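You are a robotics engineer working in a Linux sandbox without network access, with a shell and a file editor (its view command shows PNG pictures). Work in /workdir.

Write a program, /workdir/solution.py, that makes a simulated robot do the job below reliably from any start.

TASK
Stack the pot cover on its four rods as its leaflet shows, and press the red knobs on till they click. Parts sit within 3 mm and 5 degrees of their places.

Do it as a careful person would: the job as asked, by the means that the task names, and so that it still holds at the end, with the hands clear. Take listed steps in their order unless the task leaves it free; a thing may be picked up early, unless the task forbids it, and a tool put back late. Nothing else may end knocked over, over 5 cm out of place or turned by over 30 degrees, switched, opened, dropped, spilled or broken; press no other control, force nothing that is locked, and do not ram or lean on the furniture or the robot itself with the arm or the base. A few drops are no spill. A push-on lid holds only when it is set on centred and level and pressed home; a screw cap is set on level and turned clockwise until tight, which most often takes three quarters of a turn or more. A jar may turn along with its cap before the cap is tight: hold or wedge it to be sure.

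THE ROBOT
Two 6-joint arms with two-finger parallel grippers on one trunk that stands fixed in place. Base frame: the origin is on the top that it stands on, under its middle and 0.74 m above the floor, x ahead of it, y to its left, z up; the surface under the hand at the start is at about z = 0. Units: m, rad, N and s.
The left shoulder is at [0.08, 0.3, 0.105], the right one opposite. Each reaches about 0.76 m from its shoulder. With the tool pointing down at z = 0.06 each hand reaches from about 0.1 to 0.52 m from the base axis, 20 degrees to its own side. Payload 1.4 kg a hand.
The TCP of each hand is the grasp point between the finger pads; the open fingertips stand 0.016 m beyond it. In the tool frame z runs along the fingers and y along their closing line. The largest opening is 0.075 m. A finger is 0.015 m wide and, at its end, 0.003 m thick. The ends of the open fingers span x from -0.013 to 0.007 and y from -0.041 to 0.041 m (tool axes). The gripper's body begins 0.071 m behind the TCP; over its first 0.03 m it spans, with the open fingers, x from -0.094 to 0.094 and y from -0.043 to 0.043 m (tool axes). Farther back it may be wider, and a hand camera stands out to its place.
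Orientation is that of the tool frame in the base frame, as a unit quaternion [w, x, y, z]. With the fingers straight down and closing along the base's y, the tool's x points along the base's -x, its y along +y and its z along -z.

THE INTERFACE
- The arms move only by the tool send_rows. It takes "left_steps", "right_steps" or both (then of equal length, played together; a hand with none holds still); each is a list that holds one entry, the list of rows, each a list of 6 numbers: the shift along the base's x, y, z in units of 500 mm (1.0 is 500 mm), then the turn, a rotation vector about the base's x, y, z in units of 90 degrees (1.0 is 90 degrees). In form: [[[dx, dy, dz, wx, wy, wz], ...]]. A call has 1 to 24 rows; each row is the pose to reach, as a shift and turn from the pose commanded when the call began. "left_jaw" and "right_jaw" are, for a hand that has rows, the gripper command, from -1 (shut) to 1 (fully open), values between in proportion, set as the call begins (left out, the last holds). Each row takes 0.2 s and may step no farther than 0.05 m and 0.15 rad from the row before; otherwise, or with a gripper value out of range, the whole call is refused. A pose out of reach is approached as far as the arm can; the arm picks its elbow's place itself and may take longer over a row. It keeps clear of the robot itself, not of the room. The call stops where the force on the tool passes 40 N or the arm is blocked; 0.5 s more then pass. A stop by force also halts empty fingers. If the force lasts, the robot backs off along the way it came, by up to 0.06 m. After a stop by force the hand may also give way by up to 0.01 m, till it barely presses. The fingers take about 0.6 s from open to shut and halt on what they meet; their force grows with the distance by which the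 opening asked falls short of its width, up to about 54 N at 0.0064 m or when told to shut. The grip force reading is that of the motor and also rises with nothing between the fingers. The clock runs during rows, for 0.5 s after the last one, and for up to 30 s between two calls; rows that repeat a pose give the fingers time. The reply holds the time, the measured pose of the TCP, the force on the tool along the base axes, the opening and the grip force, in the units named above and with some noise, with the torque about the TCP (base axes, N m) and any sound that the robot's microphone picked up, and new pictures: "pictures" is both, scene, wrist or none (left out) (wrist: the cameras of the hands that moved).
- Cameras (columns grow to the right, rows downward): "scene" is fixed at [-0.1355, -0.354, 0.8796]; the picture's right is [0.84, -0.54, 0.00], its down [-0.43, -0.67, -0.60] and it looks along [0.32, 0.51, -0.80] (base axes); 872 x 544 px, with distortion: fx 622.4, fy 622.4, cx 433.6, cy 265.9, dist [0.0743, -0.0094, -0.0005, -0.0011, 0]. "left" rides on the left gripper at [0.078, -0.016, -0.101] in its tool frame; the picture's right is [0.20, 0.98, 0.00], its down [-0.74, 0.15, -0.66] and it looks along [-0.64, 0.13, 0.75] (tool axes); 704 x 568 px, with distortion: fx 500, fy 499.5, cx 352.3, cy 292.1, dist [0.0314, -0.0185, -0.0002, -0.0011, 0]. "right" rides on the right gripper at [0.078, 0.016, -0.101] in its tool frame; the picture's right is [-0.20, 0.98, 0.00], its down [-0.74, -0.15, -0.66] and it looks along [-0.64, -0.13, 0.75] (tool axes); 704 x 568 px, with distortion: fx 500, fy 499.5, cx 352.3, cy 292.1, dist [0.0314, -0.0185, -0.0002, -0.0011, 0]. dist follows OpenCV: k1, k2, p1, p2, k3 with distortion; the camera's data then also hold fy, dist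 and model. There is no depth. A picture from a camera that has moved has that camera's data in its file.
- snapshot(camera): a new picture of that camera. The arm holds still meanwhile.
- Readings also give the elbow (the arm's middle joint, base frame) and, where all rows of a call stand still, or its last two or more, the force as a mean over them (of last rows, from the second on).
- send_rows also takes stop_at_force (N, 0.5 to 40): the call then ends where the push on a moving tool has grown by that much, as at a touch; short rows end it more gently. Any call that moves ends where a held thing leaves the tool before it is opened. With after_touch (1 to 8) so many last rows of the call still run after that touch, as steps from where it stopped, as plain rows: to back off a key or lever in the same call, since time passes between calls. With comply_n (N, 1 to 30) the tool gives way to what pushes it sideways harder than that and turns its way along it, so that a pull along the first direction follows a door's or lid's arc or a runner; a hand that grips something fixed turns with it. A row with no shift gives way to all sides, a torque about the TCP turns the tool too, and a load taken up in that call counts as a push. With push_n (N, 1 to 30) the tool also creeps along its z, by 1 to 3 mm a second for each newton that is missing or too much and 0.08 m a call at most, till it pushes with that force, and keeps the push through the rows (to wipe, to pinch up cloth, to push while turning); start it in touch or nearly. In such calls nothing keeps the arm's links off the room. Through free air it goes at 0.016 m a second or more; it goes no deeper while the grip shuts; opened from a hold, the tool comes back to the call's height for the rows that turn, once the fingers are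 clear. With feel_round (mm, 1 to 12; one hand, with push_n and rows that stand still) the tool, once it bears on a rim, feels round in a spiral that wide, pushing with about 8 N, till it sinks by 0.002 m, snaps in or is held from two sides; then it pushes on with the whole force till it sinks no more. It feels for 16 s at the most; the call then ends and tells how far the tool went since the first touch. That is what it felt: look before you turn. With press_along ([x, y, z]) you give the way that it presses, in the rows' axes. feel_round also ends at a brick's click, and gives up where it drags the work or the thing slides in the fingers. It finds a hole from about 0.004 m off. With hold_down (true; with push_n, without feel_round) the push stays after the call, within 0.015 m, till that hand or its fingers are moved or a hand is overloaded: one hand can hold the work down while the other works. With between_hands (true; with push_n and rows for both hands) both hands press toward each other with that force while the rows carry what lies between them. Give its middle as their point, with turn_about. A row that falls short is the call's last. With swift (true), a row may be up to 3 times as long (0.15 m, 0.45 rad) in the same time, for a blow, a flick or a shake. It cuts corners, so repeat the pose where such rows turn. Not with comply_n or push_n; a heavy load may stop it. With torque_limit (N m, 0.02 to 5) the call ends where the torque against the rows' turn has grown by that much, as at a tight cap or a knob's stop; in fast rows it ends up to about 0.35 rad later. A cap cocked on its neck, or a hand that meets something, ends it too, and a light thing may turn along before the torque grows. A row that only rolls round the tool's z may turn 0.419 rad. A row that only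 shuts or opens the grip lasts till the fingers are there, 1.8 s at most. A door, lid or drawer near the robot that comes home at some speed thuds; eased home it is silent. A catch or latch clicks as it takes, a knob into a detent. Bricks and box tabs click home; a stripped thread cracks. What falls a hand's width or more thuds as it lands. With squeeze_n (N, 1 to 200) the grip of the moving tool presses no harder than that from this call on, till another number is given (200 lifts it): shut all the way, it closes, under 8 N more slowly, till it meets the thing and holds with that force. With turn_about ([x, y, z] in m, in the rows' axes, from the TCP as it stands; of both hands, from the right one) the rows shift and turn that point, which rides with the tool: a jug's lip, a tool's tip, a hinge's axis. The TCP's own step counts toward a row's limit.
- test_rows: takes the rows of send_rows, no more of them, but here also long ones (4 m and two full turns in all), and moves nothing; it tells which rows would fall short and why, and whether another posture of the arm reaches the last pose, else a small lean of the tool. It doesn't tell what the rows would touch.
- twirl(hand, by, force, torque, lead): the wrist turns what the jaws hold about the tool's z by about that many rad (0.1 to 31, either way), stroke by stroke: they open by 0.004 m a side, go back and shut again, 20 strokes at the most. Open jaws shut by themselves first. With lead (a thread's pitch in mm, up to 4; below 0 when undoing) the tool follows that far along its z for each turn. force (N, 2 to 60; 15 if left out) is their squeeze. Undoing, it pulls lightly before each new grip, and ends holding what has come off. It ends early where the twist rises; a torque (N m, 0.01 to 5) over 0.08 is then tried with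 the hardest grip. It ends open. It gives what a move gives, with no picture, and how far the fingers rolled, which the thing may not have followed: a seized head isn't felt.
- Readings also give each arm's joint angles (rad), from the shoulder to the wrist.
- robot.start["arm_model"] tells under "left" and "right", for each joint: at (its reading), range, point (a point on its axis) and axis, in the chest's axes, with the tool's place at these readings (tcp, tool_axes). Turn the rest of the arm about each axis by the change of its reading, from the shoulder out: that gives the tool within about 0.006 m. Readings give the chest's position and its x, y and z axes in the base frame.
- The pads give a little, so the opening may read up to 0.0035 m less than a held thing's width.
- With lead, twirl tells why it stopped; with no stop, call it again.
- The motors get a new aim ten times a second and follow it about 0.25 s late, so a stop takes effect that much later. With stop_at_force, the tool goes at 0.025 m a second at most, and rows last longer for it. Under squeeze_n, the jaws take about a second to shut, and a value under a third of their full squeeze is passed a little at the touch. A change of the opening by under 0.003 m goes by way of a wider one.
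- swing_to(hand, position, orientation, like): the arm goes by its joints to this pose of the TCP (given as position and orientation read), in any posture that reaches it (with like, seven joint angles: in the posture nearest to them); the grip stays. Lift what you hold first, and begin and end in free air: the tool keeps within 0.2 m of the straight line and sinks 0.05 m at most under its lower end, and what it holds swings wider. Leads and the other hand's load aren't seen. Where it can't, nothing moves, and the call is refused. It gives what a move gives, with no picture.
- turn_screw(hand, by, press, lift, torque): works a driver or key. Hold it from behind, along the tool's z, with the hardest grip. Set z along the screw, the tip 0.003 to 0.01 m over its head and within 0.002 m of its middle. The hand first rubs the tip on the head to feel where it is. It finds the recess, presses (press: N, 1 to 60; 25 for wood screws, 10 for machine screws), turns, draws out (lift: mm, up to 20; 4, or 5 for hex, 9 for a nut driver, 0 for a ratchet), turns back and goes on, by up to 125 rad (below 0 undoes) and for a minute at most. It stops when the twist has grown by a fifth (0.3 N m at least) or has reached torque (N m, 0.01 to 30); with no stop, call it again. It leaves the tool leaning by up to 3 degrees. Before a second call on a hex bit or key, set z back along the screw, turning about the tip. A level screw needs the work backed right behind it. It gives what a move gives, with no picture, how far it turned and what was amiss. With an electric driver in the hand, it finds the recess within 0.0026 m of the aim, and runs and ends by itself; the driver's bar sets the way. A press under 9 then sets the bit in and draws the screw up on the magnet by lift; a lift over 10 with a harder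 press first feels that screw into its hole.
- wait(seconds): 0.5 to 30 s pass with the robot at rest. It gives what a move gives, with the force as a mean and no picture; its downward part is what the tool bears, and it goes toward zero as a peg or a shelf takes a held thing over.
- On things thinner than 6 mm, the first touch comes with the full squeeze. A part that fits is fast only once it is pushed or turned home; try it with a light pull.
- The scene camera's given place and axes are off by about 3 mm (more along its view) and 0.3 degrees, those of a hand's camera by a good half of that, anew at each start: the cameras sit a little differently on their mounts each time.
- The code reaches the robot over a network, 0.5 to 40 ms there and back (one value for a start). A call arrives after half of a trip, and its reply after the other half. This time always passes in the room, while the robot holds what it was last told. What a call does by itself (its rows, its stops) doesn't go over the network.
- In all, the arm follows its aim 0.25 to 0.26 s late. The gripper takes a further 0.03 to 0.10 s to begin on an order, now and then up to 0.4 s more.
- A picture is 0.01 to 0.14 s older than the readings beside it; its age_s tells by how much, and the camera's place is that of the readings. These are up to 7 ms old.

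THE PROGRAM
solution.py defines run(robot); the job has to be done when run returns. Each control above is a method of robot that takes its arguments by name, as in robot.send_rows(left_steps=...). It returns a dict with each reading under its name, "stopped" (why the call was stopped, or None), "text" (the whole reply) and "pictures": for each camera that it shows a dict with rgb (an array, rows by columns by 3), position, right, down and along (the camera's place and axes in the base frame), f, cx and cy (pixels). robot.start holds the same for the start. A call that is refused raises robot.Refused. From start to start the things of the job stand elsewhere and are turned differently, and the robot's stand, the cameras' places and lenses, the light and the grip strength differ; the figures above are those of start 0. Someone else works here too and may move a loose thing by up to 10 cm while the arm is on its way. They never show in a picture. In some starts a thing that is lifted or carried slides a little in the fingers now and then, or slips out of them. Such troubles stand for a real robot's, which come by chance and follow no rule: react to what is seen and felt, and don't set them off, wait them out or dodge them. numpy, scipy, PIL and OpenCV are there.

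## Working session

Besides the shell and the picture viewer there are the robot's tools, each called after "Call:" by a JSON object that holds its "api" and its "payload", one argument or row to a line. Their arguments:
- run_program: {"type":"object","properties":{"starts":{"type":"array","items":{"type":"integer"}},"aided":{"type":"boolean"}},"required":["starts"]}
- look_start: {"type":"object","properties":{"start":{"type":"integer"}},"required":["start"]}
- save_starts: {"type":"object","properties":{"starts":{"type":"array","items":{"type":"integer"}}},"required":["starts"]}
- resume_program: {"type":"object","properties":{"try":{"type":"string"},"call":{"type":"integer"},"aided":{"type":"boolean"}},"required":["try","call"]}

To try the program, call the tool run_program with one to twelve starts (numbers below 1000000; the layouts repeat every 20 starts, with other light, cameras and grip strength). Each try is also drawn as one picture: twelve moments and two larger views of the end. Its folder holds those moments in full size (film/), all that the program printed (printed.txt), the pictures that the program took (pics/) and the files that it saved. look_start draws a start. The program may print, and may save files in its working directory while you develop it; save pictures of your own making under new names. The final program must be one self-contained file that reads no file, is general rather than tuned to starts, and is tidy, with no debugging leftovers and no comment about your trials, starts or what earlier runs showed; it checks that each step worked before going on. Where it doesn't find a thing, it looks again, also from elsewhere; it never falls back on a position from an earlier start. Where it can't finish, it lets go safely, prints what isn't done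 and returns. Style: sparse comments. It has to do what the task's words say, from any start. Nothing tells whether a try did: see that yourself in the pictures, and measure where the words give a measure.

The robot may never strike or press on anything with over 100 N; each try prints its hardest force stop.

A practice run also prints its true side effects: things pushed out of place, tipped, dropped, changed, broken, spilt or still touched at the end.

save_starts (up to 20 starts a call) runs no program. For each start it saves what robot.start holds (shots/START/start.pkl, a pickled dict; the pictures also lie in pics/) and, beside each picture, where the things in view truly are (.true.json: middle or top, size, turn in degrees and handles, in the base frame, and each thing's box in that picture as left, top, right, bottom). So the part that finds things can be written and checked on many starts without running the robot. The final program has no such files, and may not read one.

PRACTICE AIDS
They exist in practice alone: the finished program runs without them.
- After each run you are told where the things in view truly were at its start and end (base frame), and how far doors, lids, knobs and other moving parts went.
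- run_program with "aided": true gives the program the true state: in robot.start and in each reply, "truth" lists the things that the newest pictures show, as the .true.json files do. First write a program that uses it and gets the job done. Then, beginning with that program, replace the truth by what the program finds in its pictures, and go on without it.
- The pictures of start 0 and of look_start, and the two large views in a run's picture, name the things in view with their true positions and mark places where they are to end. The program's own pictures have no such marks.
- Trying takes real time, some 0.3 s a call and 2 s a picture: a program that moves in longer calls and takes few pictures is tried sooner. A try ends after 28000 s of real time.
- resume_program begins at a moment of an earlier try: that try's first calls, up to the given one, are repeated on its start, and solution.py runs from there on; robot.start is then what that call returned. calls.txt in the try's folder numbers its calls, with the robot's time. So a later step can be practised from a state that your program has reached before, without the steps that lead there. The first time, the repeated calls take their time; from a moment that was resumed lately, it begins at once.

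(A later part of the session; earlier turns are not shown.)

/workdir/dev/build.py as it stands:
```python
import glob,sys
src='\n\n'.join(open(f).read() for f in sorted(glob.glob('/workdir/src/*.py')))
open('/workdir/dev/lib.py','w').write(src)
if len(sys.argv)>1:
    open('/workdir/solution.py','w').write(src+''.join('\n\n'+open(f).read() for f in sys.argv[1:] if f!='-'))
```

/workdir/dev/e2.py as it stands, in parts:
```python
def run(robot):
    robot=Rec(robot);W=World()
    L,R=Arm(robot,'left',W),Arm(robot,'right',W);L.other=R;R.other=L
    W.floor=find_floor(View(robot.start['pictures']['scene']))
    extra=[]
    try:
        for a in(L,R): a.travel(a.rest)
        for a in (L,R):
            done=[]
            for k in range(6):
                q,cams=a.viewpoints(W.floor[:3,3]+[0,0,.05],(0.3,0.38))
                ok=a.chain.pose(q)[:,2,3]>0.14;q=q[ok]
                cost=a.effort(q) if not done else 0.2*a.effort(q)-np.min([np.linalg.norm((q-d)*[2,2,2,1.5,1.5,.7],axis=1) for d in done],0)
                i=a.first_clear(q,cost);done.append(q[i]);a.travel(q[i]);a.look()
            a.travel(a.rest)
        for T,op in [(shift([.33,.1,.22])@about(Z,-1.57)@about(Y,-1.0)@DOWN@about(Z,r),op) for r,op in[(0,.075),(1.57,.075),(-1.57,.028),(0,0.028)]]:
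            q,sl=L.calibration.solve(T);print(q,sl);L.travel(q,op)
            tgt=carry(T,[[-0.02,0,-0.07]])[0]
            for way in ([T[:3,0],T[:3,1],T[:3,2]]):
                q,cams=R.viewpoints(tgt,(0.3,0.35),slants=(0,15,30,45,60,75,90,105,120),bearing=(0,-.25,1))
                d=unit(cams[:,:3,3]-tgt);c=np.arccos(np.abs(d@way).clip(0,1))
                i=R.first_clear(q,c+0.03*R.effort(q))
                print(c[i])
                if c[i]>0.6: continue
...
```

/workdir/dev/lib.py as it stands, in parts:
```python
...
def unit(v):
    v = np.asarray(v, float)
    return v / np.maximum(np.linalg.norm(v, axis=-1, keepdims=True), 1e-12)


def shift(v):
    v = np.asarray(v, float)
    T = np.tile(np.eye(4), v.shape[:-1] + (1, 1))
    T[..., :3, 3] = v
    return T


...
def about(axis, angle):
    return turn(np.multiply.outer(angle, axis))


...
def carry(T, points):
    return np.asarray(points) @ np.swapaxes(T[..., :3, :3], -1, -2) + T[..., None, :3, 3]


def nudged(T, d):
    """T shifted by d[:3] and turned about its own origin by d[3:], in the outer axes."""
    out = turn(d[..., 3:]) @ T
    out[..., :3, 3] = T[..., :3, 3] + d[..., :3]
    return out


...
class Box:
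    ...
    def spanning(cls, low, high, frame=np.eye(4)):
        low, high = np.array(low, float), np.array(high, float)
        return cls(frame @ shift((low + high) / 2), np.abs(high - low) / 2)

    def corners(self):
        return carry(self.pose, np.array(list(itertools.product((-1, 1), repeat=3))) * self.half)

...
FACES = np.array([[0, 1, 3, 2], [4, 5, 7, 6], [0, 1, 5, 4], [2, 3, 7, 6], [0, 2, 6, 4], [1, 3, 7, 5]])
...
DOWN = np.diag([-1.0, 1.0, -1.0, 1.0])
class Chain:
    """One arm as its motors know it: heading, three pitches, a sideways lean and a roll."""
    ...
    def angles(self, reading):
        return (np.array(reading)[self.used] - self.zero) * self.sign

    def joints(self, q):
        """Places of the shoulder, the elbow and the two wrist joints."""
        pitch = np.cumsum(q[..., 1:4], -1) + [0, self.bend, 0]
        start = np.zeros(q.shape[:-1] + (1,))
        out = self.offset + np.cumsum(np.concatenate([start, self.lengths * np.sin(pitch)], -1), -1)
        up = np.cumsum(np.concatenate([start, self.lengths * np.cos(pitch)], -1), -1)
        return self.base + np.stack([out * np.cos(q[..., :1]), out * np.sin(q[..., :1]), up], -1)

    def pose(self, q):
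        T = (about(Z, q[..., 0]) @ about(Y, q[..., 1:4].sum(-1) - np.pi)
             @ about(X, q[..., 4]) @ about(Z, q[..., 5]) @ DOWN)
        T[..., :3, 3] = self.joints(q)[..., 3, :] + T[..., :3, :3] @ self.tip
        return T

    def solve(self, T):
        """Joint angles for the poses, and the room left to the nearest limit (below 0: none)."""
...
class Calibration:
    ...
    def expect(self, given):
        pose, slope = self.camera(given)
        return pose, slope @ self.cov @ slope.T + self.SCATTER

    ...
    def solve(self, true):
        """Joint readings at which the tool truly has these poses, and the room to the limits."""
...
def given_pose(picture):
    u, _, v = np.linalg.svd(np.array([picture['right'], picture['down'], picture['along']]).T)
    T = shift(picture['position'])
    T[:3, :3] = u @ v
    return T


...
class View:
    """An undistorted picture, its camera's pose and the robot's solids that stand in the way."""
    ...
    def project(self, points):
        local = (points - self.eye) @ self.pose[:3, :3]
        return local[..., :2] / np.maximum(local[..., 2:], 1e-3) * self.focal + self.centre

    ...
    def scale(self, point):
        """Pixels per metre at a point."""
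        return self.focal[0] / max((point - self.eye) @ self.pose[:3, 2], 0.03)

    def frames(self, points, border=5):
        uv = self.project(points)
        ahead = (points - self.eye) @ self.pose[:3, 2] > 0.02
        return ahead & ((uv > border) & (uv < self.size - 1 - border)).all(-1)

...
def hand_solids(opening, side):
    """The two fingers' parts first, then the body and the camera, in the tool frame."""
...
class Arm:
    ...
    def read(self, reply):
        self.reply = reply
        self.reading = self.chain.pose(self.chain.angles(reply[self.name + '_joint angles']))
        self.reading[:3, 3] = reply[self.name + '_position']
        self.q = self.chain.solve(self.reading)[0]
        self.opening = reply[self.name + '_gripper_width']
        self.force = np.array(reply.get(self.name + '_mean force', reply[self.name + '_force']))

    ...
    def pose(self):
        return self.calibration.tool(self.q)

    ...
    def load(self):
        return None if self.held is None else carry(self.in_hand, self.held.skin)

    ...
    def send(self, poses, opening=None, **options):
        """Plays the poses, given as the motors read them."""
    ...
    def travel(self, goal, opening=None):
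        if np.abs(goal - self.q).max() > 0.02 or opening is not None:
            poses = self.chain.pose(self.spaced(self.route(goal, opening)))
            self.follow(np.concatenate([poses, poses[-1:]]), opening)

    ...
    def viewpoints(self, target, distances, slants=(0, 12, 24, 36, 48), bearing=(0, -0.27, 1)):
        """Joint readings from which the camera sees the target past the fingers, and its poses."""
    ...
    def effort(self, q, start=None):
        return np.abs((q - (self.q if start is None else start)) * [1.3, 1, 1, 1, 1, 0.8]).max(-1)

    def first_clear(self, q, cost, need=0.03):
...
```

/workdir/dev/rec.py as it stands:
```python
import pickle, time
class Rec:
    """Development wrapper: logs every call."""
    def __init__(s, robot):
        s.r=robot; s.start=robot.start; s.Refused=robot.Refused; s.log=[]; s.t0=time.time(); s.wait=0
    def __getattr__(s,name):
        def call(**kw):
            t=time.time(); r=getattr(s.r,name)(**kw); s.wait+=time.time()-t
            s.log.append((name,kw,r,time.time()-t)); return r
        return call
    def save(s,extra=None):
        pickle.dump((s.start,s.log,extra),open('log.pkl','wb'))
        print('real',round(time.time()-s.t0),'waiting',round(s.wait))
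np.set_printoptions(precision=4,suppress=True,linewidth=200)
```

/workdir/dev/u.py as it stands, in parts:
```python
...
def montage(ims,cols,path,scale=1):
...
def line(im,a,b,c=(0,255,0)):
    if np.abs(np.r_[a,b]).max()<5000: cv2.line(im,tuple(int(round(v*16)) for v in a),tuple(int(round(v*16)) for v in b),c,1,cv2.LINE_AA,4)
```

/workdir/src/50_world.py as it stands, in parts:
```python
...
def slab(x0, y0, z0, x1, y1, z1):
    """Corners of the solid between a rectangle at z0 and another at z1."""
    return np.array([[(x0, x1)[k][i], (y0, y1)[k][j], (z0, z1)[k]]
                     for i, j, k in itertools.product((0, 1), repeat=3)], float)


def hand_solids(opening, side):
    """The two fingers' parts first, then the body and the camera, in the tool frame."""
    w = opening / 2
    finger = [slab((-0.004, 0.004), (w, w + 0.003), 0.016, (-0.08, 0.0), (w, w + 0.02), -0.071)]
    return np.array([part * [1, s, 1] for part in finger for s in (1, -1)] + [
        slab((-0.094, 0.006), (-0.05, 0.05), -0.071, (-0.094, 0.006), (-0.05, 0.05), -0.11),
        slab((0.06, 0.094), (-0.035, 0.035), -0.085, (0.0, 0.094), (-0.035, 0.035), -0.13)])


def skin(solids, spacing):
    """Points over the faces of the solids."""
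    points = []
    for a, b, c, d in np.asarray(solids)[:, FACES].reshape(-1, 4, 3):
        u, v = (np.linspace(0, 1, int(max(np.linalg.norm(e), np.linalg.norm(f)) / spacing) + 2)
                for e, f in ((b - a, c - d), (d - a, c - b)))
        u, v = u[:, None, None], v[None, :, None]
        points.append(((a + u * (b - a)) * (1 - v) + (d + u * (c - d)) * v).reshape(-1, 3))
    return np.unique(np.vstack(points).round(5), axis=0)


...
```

Call:
{"api": "run_program", "payload": {
  "starts": [16,11],
  "aided": true
}}

```text
start 16: the program crashed; ended at 18 s after 6 calls; force stops 0; side effects: none; picture: runs/003_start16/film.png
truly, at the start (base frame, m): yellow slat middle [0.395, 0.225, 0.027], turned 0.0 degrees; yellow slat middle [0.384, -0.25, 0.027], turned 171.0 degrees; blue slat middle [0.382, 0.335, 0.027], turned 62.0 degrees; blue slat middle [0.462, -0.045, 0.027], turned 88.0 degrees; white slat middle [0.166, 0.173, 0.015], turned -76.0 degrees; white slat middle [0.423, -0.378, 0.027], turned 27.0 degrees; post knob middle [0.468, 0.298, 0.026], turned -103.0 degrees; post knob middle [0.26, 0.331, 0.026], turned -70.0 degrees; post knob middle [0.274, -0.32, 0.026], turned -111.0 degrees; slat board middle [0.36, 0.0, 0.01], turned -90.0 degrees; pot cover floor middle [0.315, 0.0, 0.071], turned -90.0 degrees; pot cover leaflet middle [0.646, 0.003, 0.133], turned -88.0 degrees
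truly, at the end (base frame, m): yellow slat middle [0.395, 0.225, 0.027], turned 0.0 degrees; yellow slat middle [0.384, -0.25, 0.027], turned 171.0 degrees; blue slat middle [0.382, 0.335, 0.027], turned 62.0 degrees; blue slat middle [0.462, -0.045, 0.027], turned 88.0 degrees; white slat middle [0.166, 0.173, 0.015], turned -76.0 degrees; white slat middle [0.423, -0.378, 0.027], turned 27.0 degrees; post knob middle [0.468, 0.298, 0.026], turned -103.0 degrees; post knob middle [0.26, 0.331, 0.026], turned -70.0 degrees; pot cover floor middle [0.315, 0.0, 0.071], turned -90.0 degrees; slat board middle [0.36, 0.0, 0.01], turned -90.0 degrees; pot cover leaflet middle [0.646, 0.003, 0.133], turned -88.0 degrees
  look left 0.77 [  5.5 -12.7  -7.4  58.5  19.7 -36. ]
[[-13.7538  13.6824   0.9612  28.1224  53.0654 -28.1518]
 [  0.       7.5074   0.629    0.9159  14.7092   0.0694]
 [  7.4102  -4.5074   3.9148   0.8324   0.4524  -6.1128]
 [  0.2631  -0.5331   0.0182  -0.9694  -0.4979   0.524 ]]
[[0. 0. 0. 0. 0. 0.]
 [0. 0. 0. 0. 0. 0.]
 [0. 0. 0. 0. 0. 0.]
 [0. 0. 0. 0. 0. 0.]]
real 20 waiting 19
Traceback (most recent call last):
  File "solution.py", line 893, in run
    i=a.first_clear(q,cost);done.append(q[i]);a.travel(q[i]);a.look()
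                                              ~~~~~~~~^^^^^^
  File "solution.py", line 807, in travel
    self.follow(np.concatenate([poses, poses[-1:]]), opening)
    ~~~~~~~~~~~^^^^^^^^^^^^^^^^^^^^^^^^^^^^^^^^^^^^^^^^^^^^^^
  File "solution.py", line 760, in follow
    raise Trouble(f'the {self.name} arm fell short')
<run_path>.Trouble: the left arm fell short

start 11: the program crashed; ended at 81 s after 39 calls; force stops 0; side effects: none; picture: runs/003_start11/film.png
truly, at the start (base frame, m): yellow slat middle [0.414, 0.225, 0.027], turned -167.0 degrees; yellow slat middle [0.202, -0.155, 0.027], turned -23.0 degrees; blue slat middle [0.303, 0.404, 0.027], turned 86.0 degrees; blue slat middle [0.485, -0.078, 0.027], turned -79.0 degrees; white slat middle [0.47, 0.405, 0.027], turned -135.0 degrees; white slat middle [0.315, -0.301, 0.027], turned 9.0 degrees; post knob middle [0.249, 0.388, 0.026], turned -132.0 degrees; post knob middle [0.455, 0.136, 0.026], turned -56.0 degrees; post knob middle [0.176, 0.155, 0.014], turned -58.0 degrees; post knob middle [0.171, -0.088, 0.013], turned 102.0 degrees; slat board middle [0.36, 0.05, 0.01], turned -90.0 degrees; pot cover floor middle [0.315, 0.05, 0.071], turned -90.0 degrees; pot cover leaflet middle [0.639, 0.047, 0.133], turned -90.0 degrees
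truly, at the end (base frame, m): yellow slat middle [0.414, 0.225, 0.027], turned -167.0 degrees; yellow slat middle [0.202, -0.155, 0.027], turned -23.0 degrees; blue slat middle [0.303, 0.404, 0.027], turned 86.0 degrees; blue slat middle [0.485, -0.078, 0.027], turned -79.0 degrees; white slat middle [0.47, 0.405, 0.027], turned -135.0 degrees; white slat middle [0.315, -0.301, 0.027], turned 9.0 degrees; post knob middle [0.249, 0.388, 0.026], turned -132.0 degrees; post knob middle [0.176, 0.155, 0.014], turned -58.0 degrees; post knob middle [0.171, -0.088, 0.013], turned 102.0 degrees; pot cover floor middle [0.315, 0.05, 0.071], turned -90.0 degrees; slat board middle [0.36, 0.05, 0.01], turned -90.0 degrees; pot cover leaflet middle [0.639, 0.047, 0.133], turned -90.0 degrees
  look left 0.79 [  1.3  -2.6  -3.   -5.4 -18.5 -15.7]
  look left 0.76 [  3.7  -3.7   1.1  23.1 -14.7  -1.8]
  look left 0.74 [-2.3 -0.8 -0.1  6.7 -1.7  1.6]
  look left 0.67 [-0.1  0.7 -0.3  7.3  6.8 -0.3]
  look left 0.74 [-0.6  0.3 -0.2  0.8 -7.3  0.6]
  look left 0.67 [-0.  -0.3  0.3 -1.3 -4.5  2.8]
  look right 0.75 [  -7.8   -3.4   -7.4   -5.1 -116.1   63.6]
  look right 0.7 [  0.   11.3   1.4 -71.7 -23.    5.1]
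  look right 0.75 [ 0.4  1.  -1.  -4.3 -1.8 -3.7]
  look right 0.74 [-0.2 -0.6 -0.3 -3.1  3.3 -1.8]
  look right 0.35 [0. 0. 0. 0. 0. 0.]
  look right 0.64 [-0.5  0.2 -0.5  0.7 -0.7 -2.1]
[-0.2972 -0.0821  1.7061  1.0916 -0.9308 -1.0332] 0.4443035990165807
0.3878512475507153
0.7222131351479286
0.047202448327223
[-0.2535 -0.2681  2.      1.0423 -0.9473 -2.673 ] -0.6135270455582171
[[  5.1011  -5.2332   2.2424  10.7234 -11.9654 -29.3141]
 [  0.      43.8075  -8.005  -22.6122  47.9165   6.3589]
 [  6.8265  -4.5304  -2.1893   0.2691 -12.7434   2.2644]
 [ -2.1348   0.8124   1.8863  -3.2886  -0.1594   0.0353]]
[[ -6.795   10.2958 -11.8505  -8.8191   1.7317 121.1582]
 [  0.       4.3884   5.6629  40.1739  88.4746  -5.5664]
 [  0.8139   4.0688  -0.2961  -0.912  -10.7492  -3.0204]
 [  0.3395  -0.1644  -0.7657   0.8211   0.0751  -1.1098]]
real 114 waiting 111
Traceback (most recent call last):
  File "solution.py", line 896, in run
    q,sl=L.calibration.solve(T);print(q,sl);L.travel(q,op)
                                            ~~~~~~~~^^^^^^
  File "solution.py", line 806, in travel
    poses = self.chain.pose(self.spaced(self.route(goal, opening)))
                                        ~~~~~~~~~~^^^^^^^^^^^^^^^
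  File "solution.py", line 801, in route
    raise Trouble(f'no clear way for the {self.name} arm')
<run_path>.Trouble: no clear way for the left arm
```

```bash
cd /workdir; ls runs; head -14 runs/*start16/printed.txt
```

```text
002_start0
003_start11
003_start16
  look left 0.77 [  5.5 -12.7  -7.4  58.5  19.7 -36. ]
[[-13.7538  13.6824   0.9612  28.1224  53.0654 -28.1518]
 [  0.       7.5074   0.629    0.9159  14.7092   0.0694]
 [  7.4102  -4.5074   3.9148   0.8324   0.4524  -6.1128]
 [  0.2631  -0.5331   0.0182  -0.9694  -0.4979   0.524 ]]
[[0. 0. 0. 0. 0. 0.]
 [0. 0. 0. 0. 0. 0.]
 [0. 0. 0. 0. 0. 0.]
 [0. 0. 0. 0. 0. 0.]]
real 20 waiting 19
Traceback (most recent call last):
```

```bash
cd /workdir; cat > dev/t6.py <<'EOF'
from u import *
from lib import *
st,log,ex=pickle.load(open('runs/003_start16/log.pkl','rb'))
c=Chain(st['arm_model']['left'],np.array(st['chest position']))
for n,kw,r,t in log[-3:]:
    if n=='send_rows': print({k:v for k,v in r.items() if k not in('text','truth','pictures') and not k.startswith(('right','chest'))},len(kw['left_steps'][0]))
st,log,ex=pickle.load(open('runs/003_start11/log.pkl','rb'))
t0=0
o=[]
for n,kw,r,t in log:
    if n=='send_rows':
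        o.append((len(kw.get('left_steps',kw.get('right_steps'))[0]),round(r['time_s']-t0,1),round(t,1)));t0=r['time_s']
    else: o.append(round(t,1))
print(o)
ims=[]
for p,cam,T,op,q in ex:
    v=View(p,cam);im=(255*(v.image/255)**.7).astype(np.uint8)
    for s in carry(T,hand_solids(op,1)):
        if not v.frames(s,-2000).all(): continue
        uv=v.project(s)
        for f in FACES:
            for i in range(4): line(im,uv[f[i]],uv[f[i-1]])
    ims.append(im)
montage(ims,3,'pics/a.png',0.9)
EOF
python3 dev/t6.py
```

```text
{'stopped': None, 'time_s': 13.1, 'left_position': [0.2197, 0.1351, 0.1262], 'left_orientation': [0.218, 0.437, 0.864, -0.124], 'left_force': [1.9, -0.6, 1.3], 'left_torque': [0.02, 0.08, 0.04], 'left_gripper_width': 0.0751, 'left_finger_force': 0.0, 'left_joint angles': [0.75, -0.464, 0.0, 2.208, 0.902, 1.459, -0.155], 'left_elbow': [-0.0121, 0.367, 0.341], "left joints allow a turn about the tool's z of": [2.094, -2.443]} 20
{'stopped': None, 'time_s': 17.6, 'left_position': [0.217, 0.1058, 0.1543], 'left_orientation': [0.342, 0.847, 0.038, 0.404], 'left_force': [-0.5, 0.2, 0.3], 'left_torque': [-0.22, 0.24, 0.13], 'left_gripper_width': 0.0751, 'left_finger_force': 0.0, 'left_joint angles': [1.492, -0.941, 0.0, 2.826, 0.316, 2.299, -1.943], 'left_elbow': [0.0451, 0.493, 0.2609], "left joints allow a turn about the tool's z of": [0.0, -4.363]} 20
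[(9, 2.7, 2.7), (8, 2.1, 2.2), (12, 2.9, 2.8), 2.2, (19, 4.7, 4.6), (18, 4.1, 4.0), 3.3, (7, 2.1, 2.1), 1.4, (15, 3.6, 3.5), (15, 3.6, 4.3), 1.3, (6, 1.9, 1.8), 1.8, (8, 2.2, 2.2), 1.4, (12, 3.0, 2.8), (12, 3.0, 3.6), 1.5, (17, 4.3, 4.2), (17, 3.9, 4.5), 1.3, (8, 2.3, 2.2), 1.9, (7, 2.1, 2.0), 1.6, (15, 3.6, 3.6), (15, 3.5, 4.1), 1.4, (10, 2.9, 2.9), 1.9, (15, 3.5, 3.7), (21, 4.8, 4.6), (15, 3.6, 4.7), 1.5, (24, 5.7, 5.6), 1.7, 2.5, (23, 5.2, 5.1)]
```

View /workdir/pics/a.png

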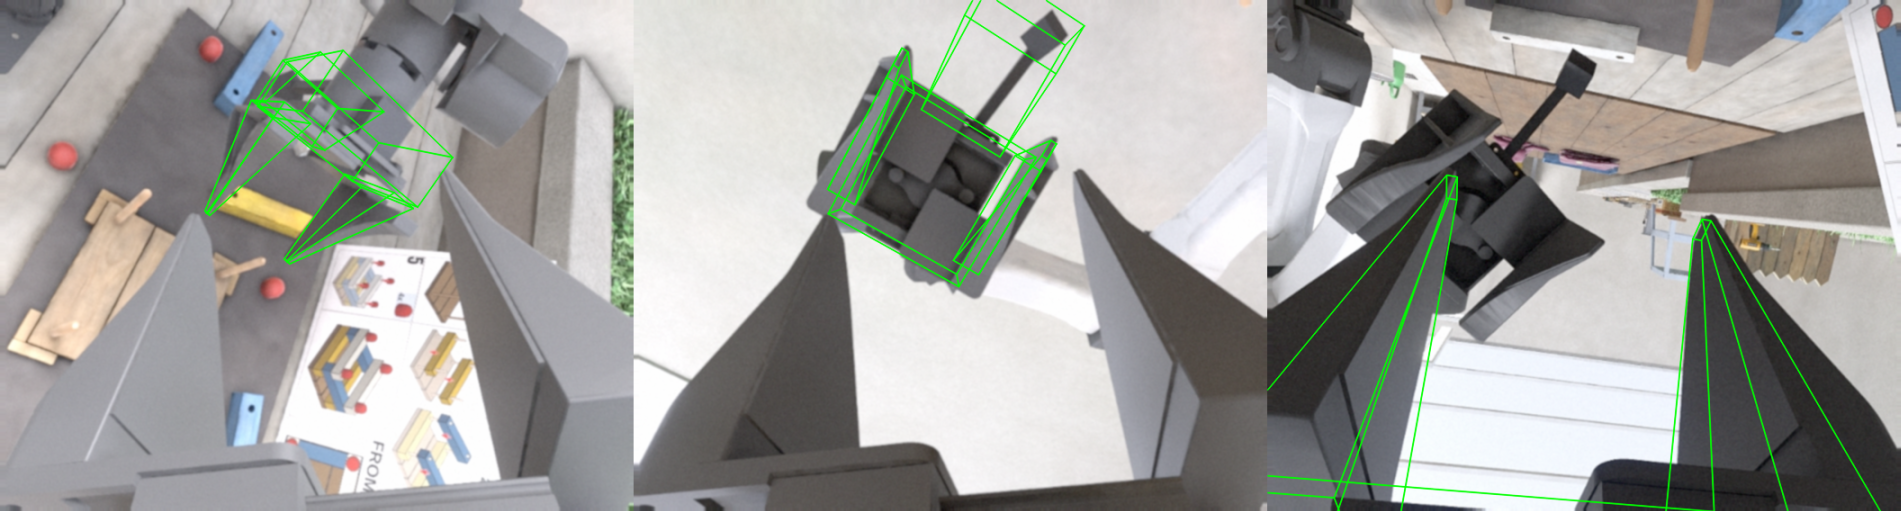

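```bash
cd /workdir; cat > dev/t7.py <<'EOF'
from u import *
from lib import *
st,log,ex=pickle.load(open('runs/003_start16/log.pkl','rb'))
c=Chain(st['arm_model']['left'],np.array(st['chest position']))
r=log[-2][2];T=c.pose(c.angles(r['left_joint angles']))
rows=np.array(log[-1][1]['left_steps'][0])*([.5]*3+[np.pi/2]*3)
print(c.solve(np.array([nudged(T,d) for d in rows]))[0][-7:]);print(c.angles(log[-1][2]['left_joint angles']))
EOF
python3 dev/t7.py
python3 - <<'EOF'
s=open('/workdir/dev/e2.py').read()
a=s.index("        for T,op in");b=s.index("    finally")
s=s[:a]+'''        for T,op,ax in [(shift([.3,.2,.17])@about(Z,y)@about(Y,-.15)@DOWN,op,ax) for y,op,ax in[(0,.075,1),(0,0.028,1),(-1.57,.028,0),(-1.57,0.075,0),(-1.57,0.0,0)]]:
            q,sl=L.calibration.solve(T);print(q,sl);L.travel(q,op);L.send([L.command]*2)
            for zz in (-0.04,-0.14)[:1+(op>.07)]:
                tgt=carry(T,[[-0.02,0,zz]])[0]
                q,cams=R.viewpoints(tgt,(0.28 if zz>-.1 else .4,),slants=(60,70,80,90,100,110),bearing=(0,-.25,1))
                ok=(q[:,2]<2.55)&(np.abs(q[:,5])<1.9);q=q[ok];cams=cams[ok]
                d=unit(cams[:,:3,3]-tgt);c=np.arccos(np.abs(d@T[:3,ax]).clip(0,1))
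                i=R.first_clear(q,c+0.03*R.effort(q))
                R.travel(q[i]);p=robot.snapshot(camera='right')['pictures']['right']
                extra.append((p,R.calibration.expect(given_pose(p))[0],L.pose,L.opening,L.q))
            p=robot.snapshot(camera='left')['pictures']['left']
            extra.append((p,L.calibration.expect(given_pose(p))[0],L.pose,L.opening,L.q))
'''+s[b:]
s=s.replace("range(6)","range(4)").replace(">0.14;",">0.14;ok&=(q[:,2]<2.55)&(np.abs(q[:,5])<1.9);")
open('/workdir/dev/e2.py','w').write(s)
EOF
python3 dev/build.py dev/rec.py dev/e2.py
```

```text
[[-1.2821 -0.797   2.6477  0.4791  0.4907 -1.4571]
 [-1.3243 -0.8233  2.6827  0.4453  0.5385 -1.5603]
 [-1.3675 -0.8503  2.7187  0.4105  0.5874 -1.6663]
 [-1.4115 -0.8777  2.7554  0.3751  0.6373 -1.7742]
 [-1.4563 -0.9056  2.7928  0.3388  0.688  -1.8843]
 [-1.5019 -0.934   2.831   0.3017  0.7397 -1.9967]
 [-1.5019 -0.934   2.831   0.3017  0.7397 -1.9967]]
[-1.492  -0.941   2.826   0.316   0.7282 -1.943 ]
```

Call:
{"api": "run_program", "payload": {
  "starts": [11],
  "aided": true
}}

```text
start 11: the program ran to its end; ended at 80 s after 52 calls; force stops 0; side effects: none; picture: runs/004_start11/film.png
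truly, at the start (base frame, m): yellow slat middle [0.414, 0.225, 0.027], turned -167.0 degrees; yellow slat middle [0.202, -0.155, 0.027], turned -23.0 degrees; blue slat middle [0.303, 0.404, 0.027], turned 86.0 degrees; blue slat middle [0.485, -0.078, 0.027], turned -79.0 degrees; white slat middle [0.47, 0.405, 0.027], turned -135.0 degrees; white slat middle [0.315, -0.301, 0.027], turned 9.0 degrees; post knob middle [0.249, 0.388, 0.026], turned -132.0 degrees; post knob middle [0.455, 0.136, 0.026], turned -56.0 degrees; post knob middle [0.176, 0.155, 0.014], turned -58.0 degrees; post knob middle [0.171, -0.088, 0.013], turned 102.0 degrees; slat board middle [0.36, 0.05, 0.01], turned -90.0 degrees; pot cover floor middle [0.315, 0.05, 0.071], turned -90.0 degrees; pot cover leaflet middle [0.639, 0.047, 0.133], turned -90.0 degrees
truly, at the end (base frame, m): yellow slat middle [0.414, 0.225, 0.027], turned -167.0 degrees; yellow slat middle [0.202, -0.155, 0.027], turned -23.0 degrees; blue slat middle [0.303, 0.404, 0.027], turned 86.0 degrees; blue slat middle [0.485, -0.078, 0.027], turned -79.0 degrees; white slat middle [0.47, 0.405, 0.027], turned -135.0 degrees; white slat middle [0.315, -0.301, 0.027], turned 9.0 degrees; post knob middle [0.249, 0.388, 0.026], turned -132.0 degrees; post knob middle [0.455, 0.136, 0.026], turned -56.0 degrees; post knob middle [0.176, 0.155, 0.014], turned -58.0 degrees; post knob middle [0.171, -0.088, 0.013], turned 102.0 degrees; pot cover floor middle [0.315, 0.05, 0.071], turned -90.0 degrees; slat board middle [0.36, 0.05, 0.01], turned -90.0 degrees; pot cover leaflet middle [0.639, 0.047, 0.133], turned -90.0 degrees
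  look left 0.79 [  1.4  -2.1  -3.   -5.5 -19.2 -14.7]
  look left 0.77 [  4.4  -3.9   1.8  34.2 -11.2   0.1]
  look left 0.74 [-1.9 -0.2 -2.6 -1.1 -5.7 -2.4]
  look left 0.77 [-3.  -1.6  1.9  5.5  0.9  4.3]
  look right 0.75 [  -7.8   -3.4   -7.6   -6.1 -115.4   64.2]
  look right 0.7 [  1.9   9.4   2.3 -69.7 -16.    3.4]
  look right 0.76 [ 1.1  1.9 -2.2 -4.2 -0.2 -3.5]
  look right 0.73 [ 0.2 -0.5  0.1 -1.1  1.8 -1.4]
[-0.3643 -0.027   1.656   1.3678  0.0568  0.3835] 0.16810072219017247
[-0.3643 -0.027   1.656   1.3678  0.0568  0.3835] 0.16810072219017247
[-0.4562 -0.0427  1.6682  1.4453 -0.1315 -1.0869] 0.0905571732831949
[-0.4562 -0.0427  1.6682  1.4453 -0.1315 -1.0869] 0.0905571732831949
[-0.4562 -0.0427  1.6682  1.4453 -0.1315 -1.0869] 0.0905571732831949
[[  3.9419   4.4335  -0.5385   7.2711 -10.9598 -27.6995]
 [  0.       7.2872   8.3303 -21.9669  28.8666   8.0414]
 [  6.3053  -3.803   -1.2341   2.5151 -12.3397   1.7519]
 [ -1.7563   0.8843   1.9739   0.1337   0.8279  -0.041 ]]
[[ -7.3226   5.0208  -1.2916 -14.4646   1.1555 122.1841]
 [  0.       7.8501   1.3385  31.8366  36.5107   5.1878]
 [  1.2484   4.2722   1.4446  -1.8997  -8.6757  -3.2544]
 [  0.0087  -0.3104  -0.8556   0.9681  -0.5256  -1.0701]]
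real 136 waiting 133
```

```bash
cd /workdir; cat > dev/t8.py <<'EOF'
from u import *
from lib import *
st,log,ex=pickle.load(open('runs/004_start11/log.pkl','rb'))
ex+=pickle.load(open('runs/003_start11/log.pkl','rb'))[2]
ims=[]
for k in eval(sys.argv[1]):
    p,cam,T,op,q=ex[k]
    v=View(p,cam);im=(255*(v.image/255)**.6).astype(np.uint8)
    for s in carry(T,hand_solids(op,1)):
        if not v.frames(s,-2000).all(): continue
        uv=v.project(s)
        for f in FACES:
            for i in range(4): line(im,uv[f[i]],uv[f[i-1]])
    c=Chain(st['arm_model']['left'],np.array(st['chest position']))
    for j,r in zip(c.joints(q),(.04,.04,.045,.048)):
        if v.frames(j): cv2.circle(im,tuple(v.project(j).astype(int)),int(r*v.scale(j)),(255,0,0),1)
    ims.append(im)
montage(ims,3,'pics/a.png',0.9)
EOF
python3 dev/t8.py "[0,1,3,5,7,8]"
```

```text
(no output)
```

View /workdir/pics/a.png

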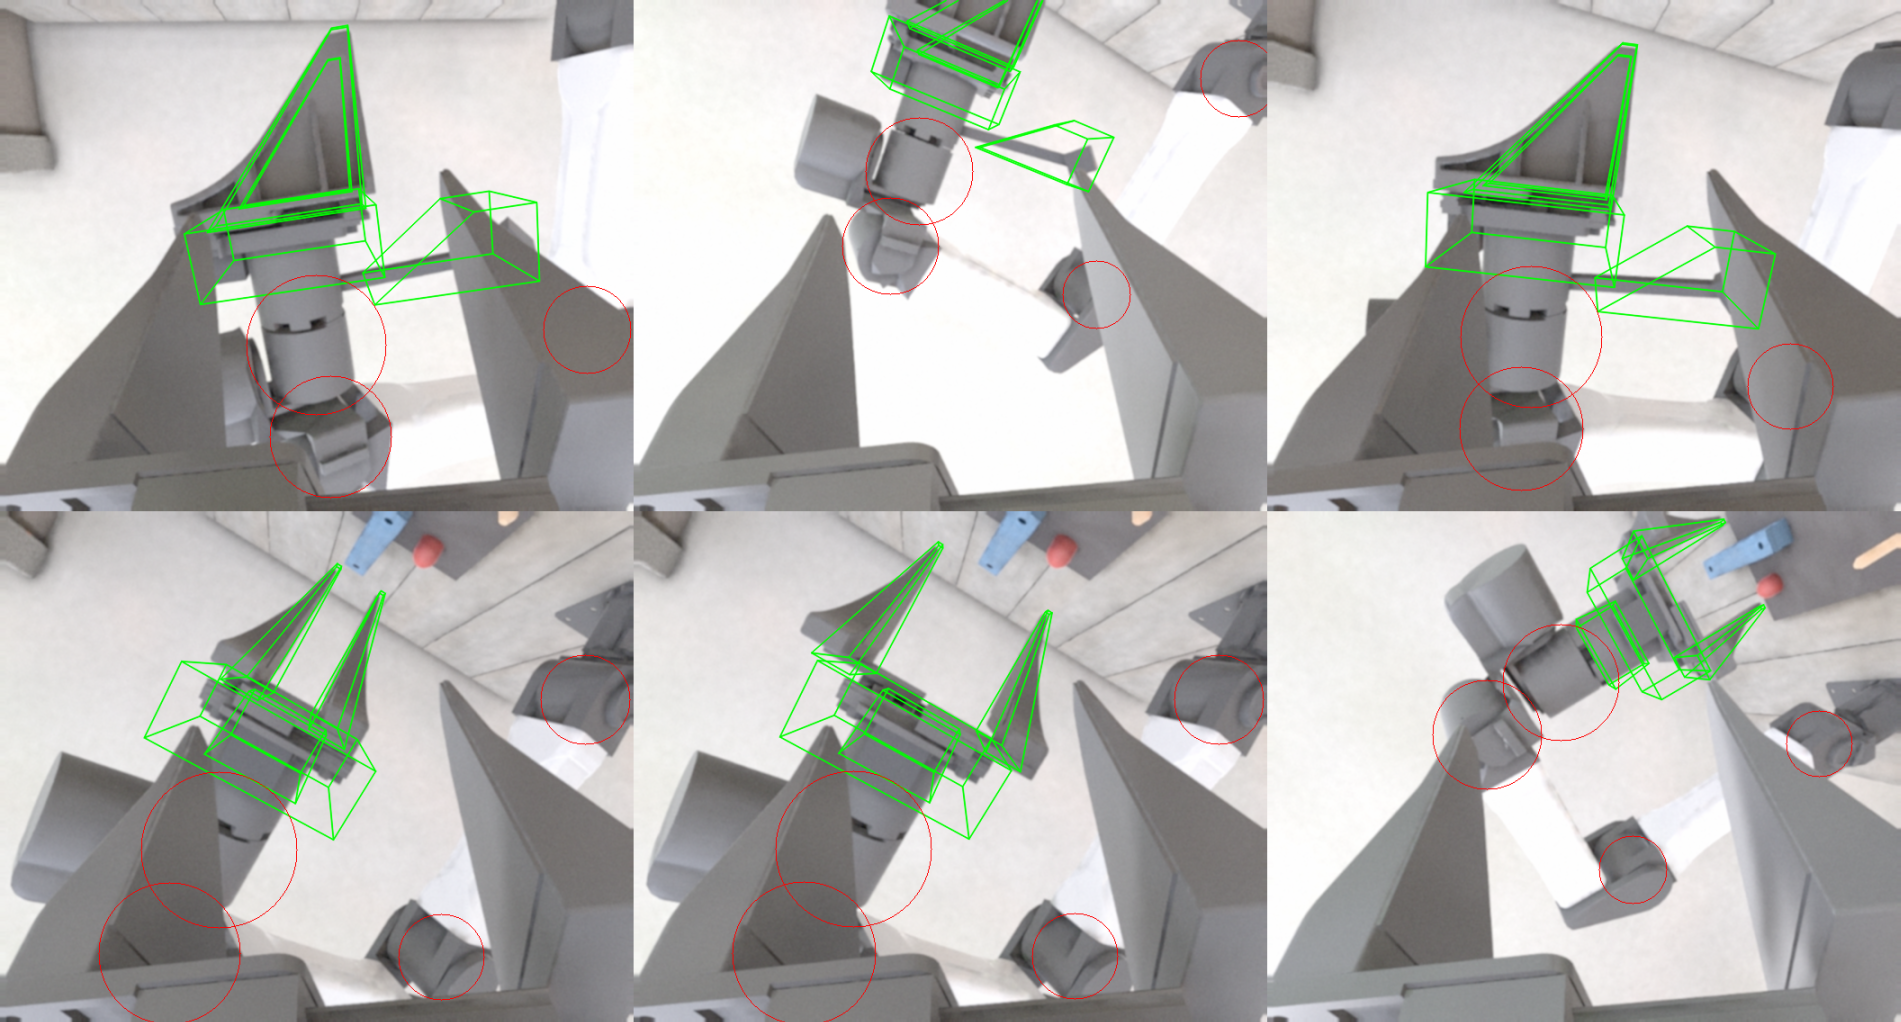

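```bash
cd /workdir; python3 - <<'EOF'
s=open('src/50_world.py').read()
a=s.index("def hand_solids");b=s.index("def skin")
s=s[:a]+'''# Sections through a finger: z, x from, x to, thickness.
FINGER = ((0.016, -0.004, 0.003, 0.003), (0.005, -0.0125, 0.004, 0.005), (-0.02, -0.031, 0.005, 0.0095),
          (-0.045, -0.058, 0.006, 0.018), (-0.06, -0.094, 0.006, 0.029), (-0.072, -0.094, 0.006, 0.029))


def hand_solids(opening, side):
    """The fingers, the body, the camera's stalk and the camera, in the tool frame."""
    w, y = opening / 2, -0.016 * side
    finger = [slab(a[1:3], (w, w + a[3]), a[0], b[1:3], (w, w + b[3]), b[0]) for a, b in zip(FINGER, FINGER[1:])]
    rest = [Box.spanning([-0.088, -0.044, -0.095], [0.002, 0.044, -0.068]),
            Box.spanning([-0.02, y / 2 - 0.012, -0.125], [0.075, y / 2 + 0.012, -0.106]),
            Box.spanning([0.068, y - 0.016, -0.126], [0.103, y + 0.016, -0.092])]
    return np.array([part * [1, s, 1] for part in finger for s in (1, -1)] + [box.corners() for box in rest])


'''+s[b:]
open('src/50_world.py','w').write(s)
EOF
python3 dev/build.py; python3 dev/t8.py "[0,7,13,2,4,11]"
```

```text
(no output)
```

View /workdir/pics/a.png

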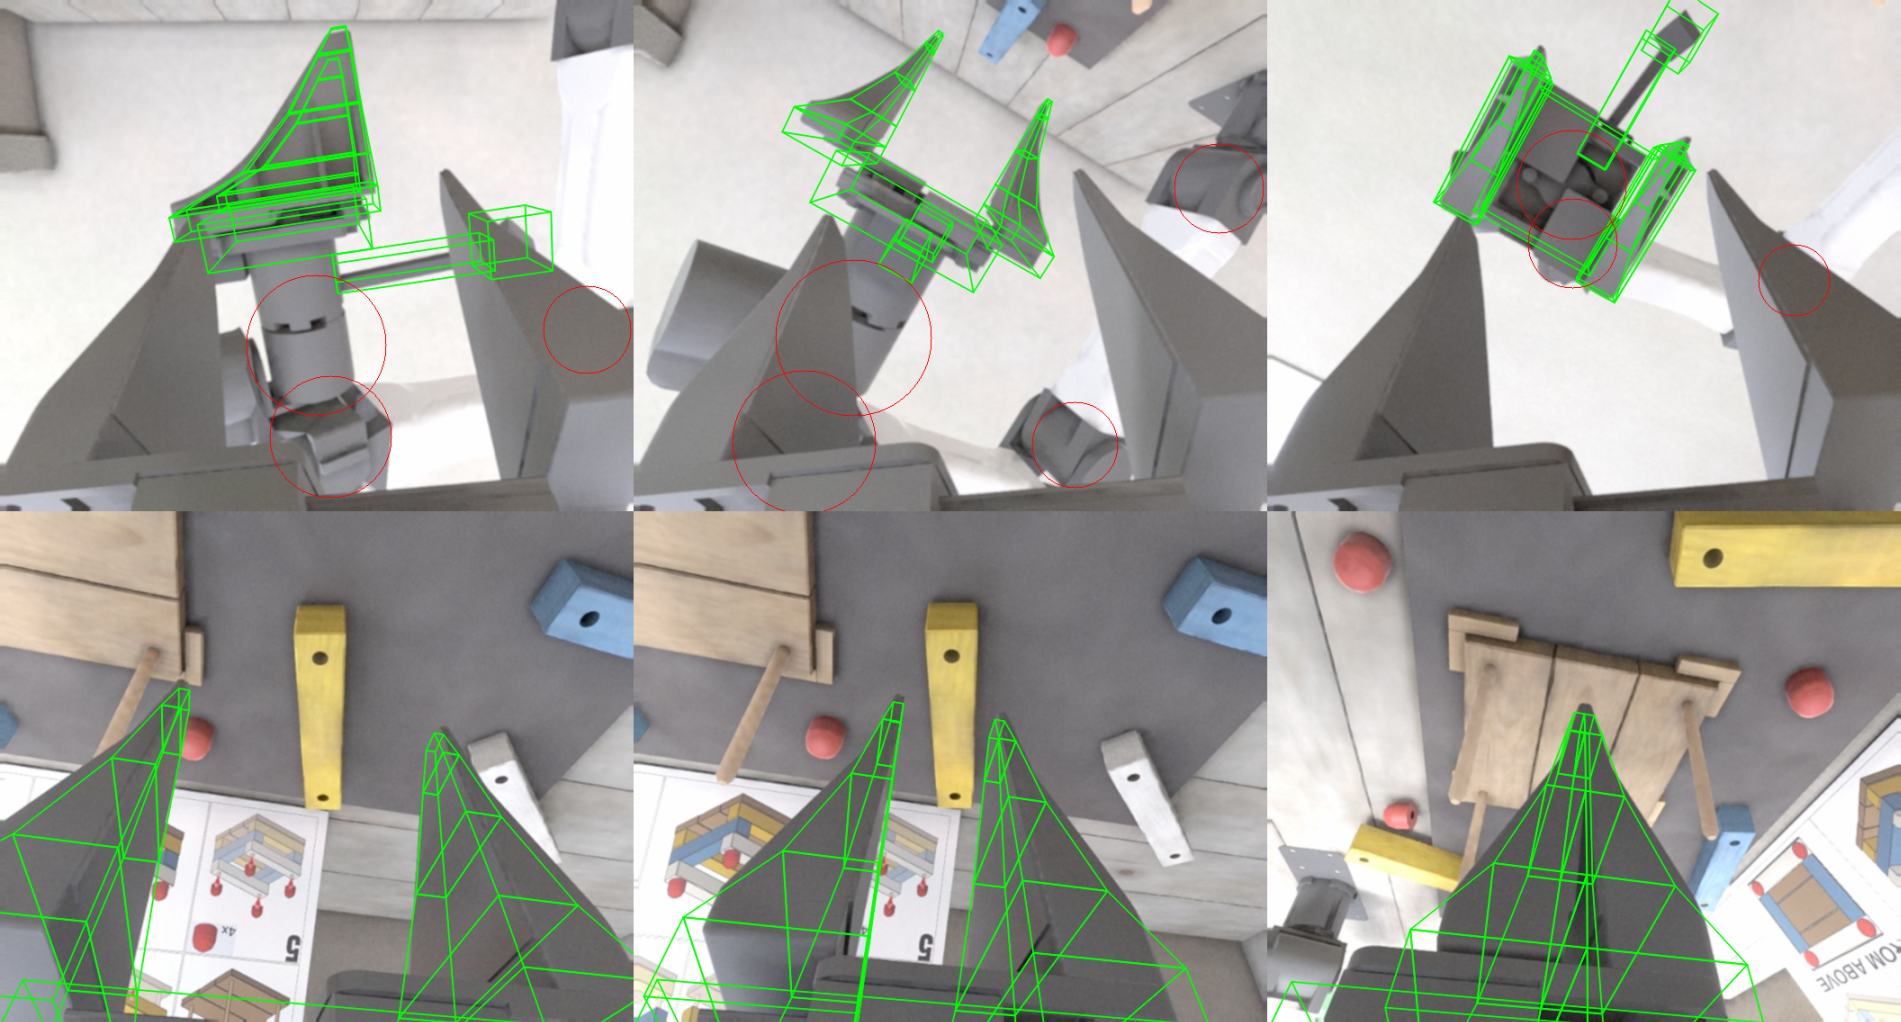

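```bash
cd /workdir; cat > dev/t9.py <<'EOF'
from u import *
from lib import *
crops=[]
def add(p,things):
    v=View(p)
    im=v.image;red=((im[...,0]-im[...,1])/(im[...,0]+10)>0.42).astype(np.uint8)
    n,lab,stt,cen=cv2.connectedComponentsWithStats(red)
    for t in things:
        if t['name']!='post knob' or not v.frames(np.array(t['centre'])): continue
        uv=v.project(np.array(t['centre']));
        for k in range(1,n):
            if np.linalg.norm(cen[k]-uv)<60 and stt[k,4]>500 and stt[k,1]>2 and stt[k,0]>2 and stt[k,0]+stt[k,2]<700:
                r=int(np.sqrt(stt[k,4])*0.9);c=cv2.getRectSubPix(p['rgb'],(2*r,2*r),tuple(cen[k]))
                crops.append((stt[k,4]*(3 if t['tilt'] else 1),cv2.resize(c,(250,250),interpolation=cv2.INTER_CUBIC),t['tilt']))
for s in range(20):
    st=pickle.load(open(f'shots/{s}/start.pkl','rb'))
    for c in('left','right'): add(st['pictures'][c],json.load(open(f'shots/{s}/pics/000_{c}.true.json'))['things'])
for f in('003_start11','004_start11'):
    st,log,ex=pickle.load(open(f'runs/{f}/log.pkl','rb'))
    for n,kw,r,t in log:
        if n=='snapshot': add(r['pictures'][kw['camera']],st['truth'])
st,log=pickle.load(open('runs/002_start0/log.pkl','rb'))
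for l in log:
    if l['r']['pictures'].get('left'): add(l['r']['pictures']['left'],st['truth'])
crops.sort(key=lambda c:-c[0]);print([(int(c[0]),c[2]) for c in crops[:18]])
montage([c[1] for c in crops[:18]],6,'pics/a.png')
EOF
python3 dev/t9.py
```

```text
[(6789, 90), (4510, 0), (4322, 0), (3690, 90), (3656, 0), (3618, 0), (3594, 90), (3550, 0), (3486, 105), (3112, 0), (2931, 0), (2732, 0), (2724, 0), (2708, 0), (2701, 0), (2613, 90), (2562, 0), (2511, 90)]
```

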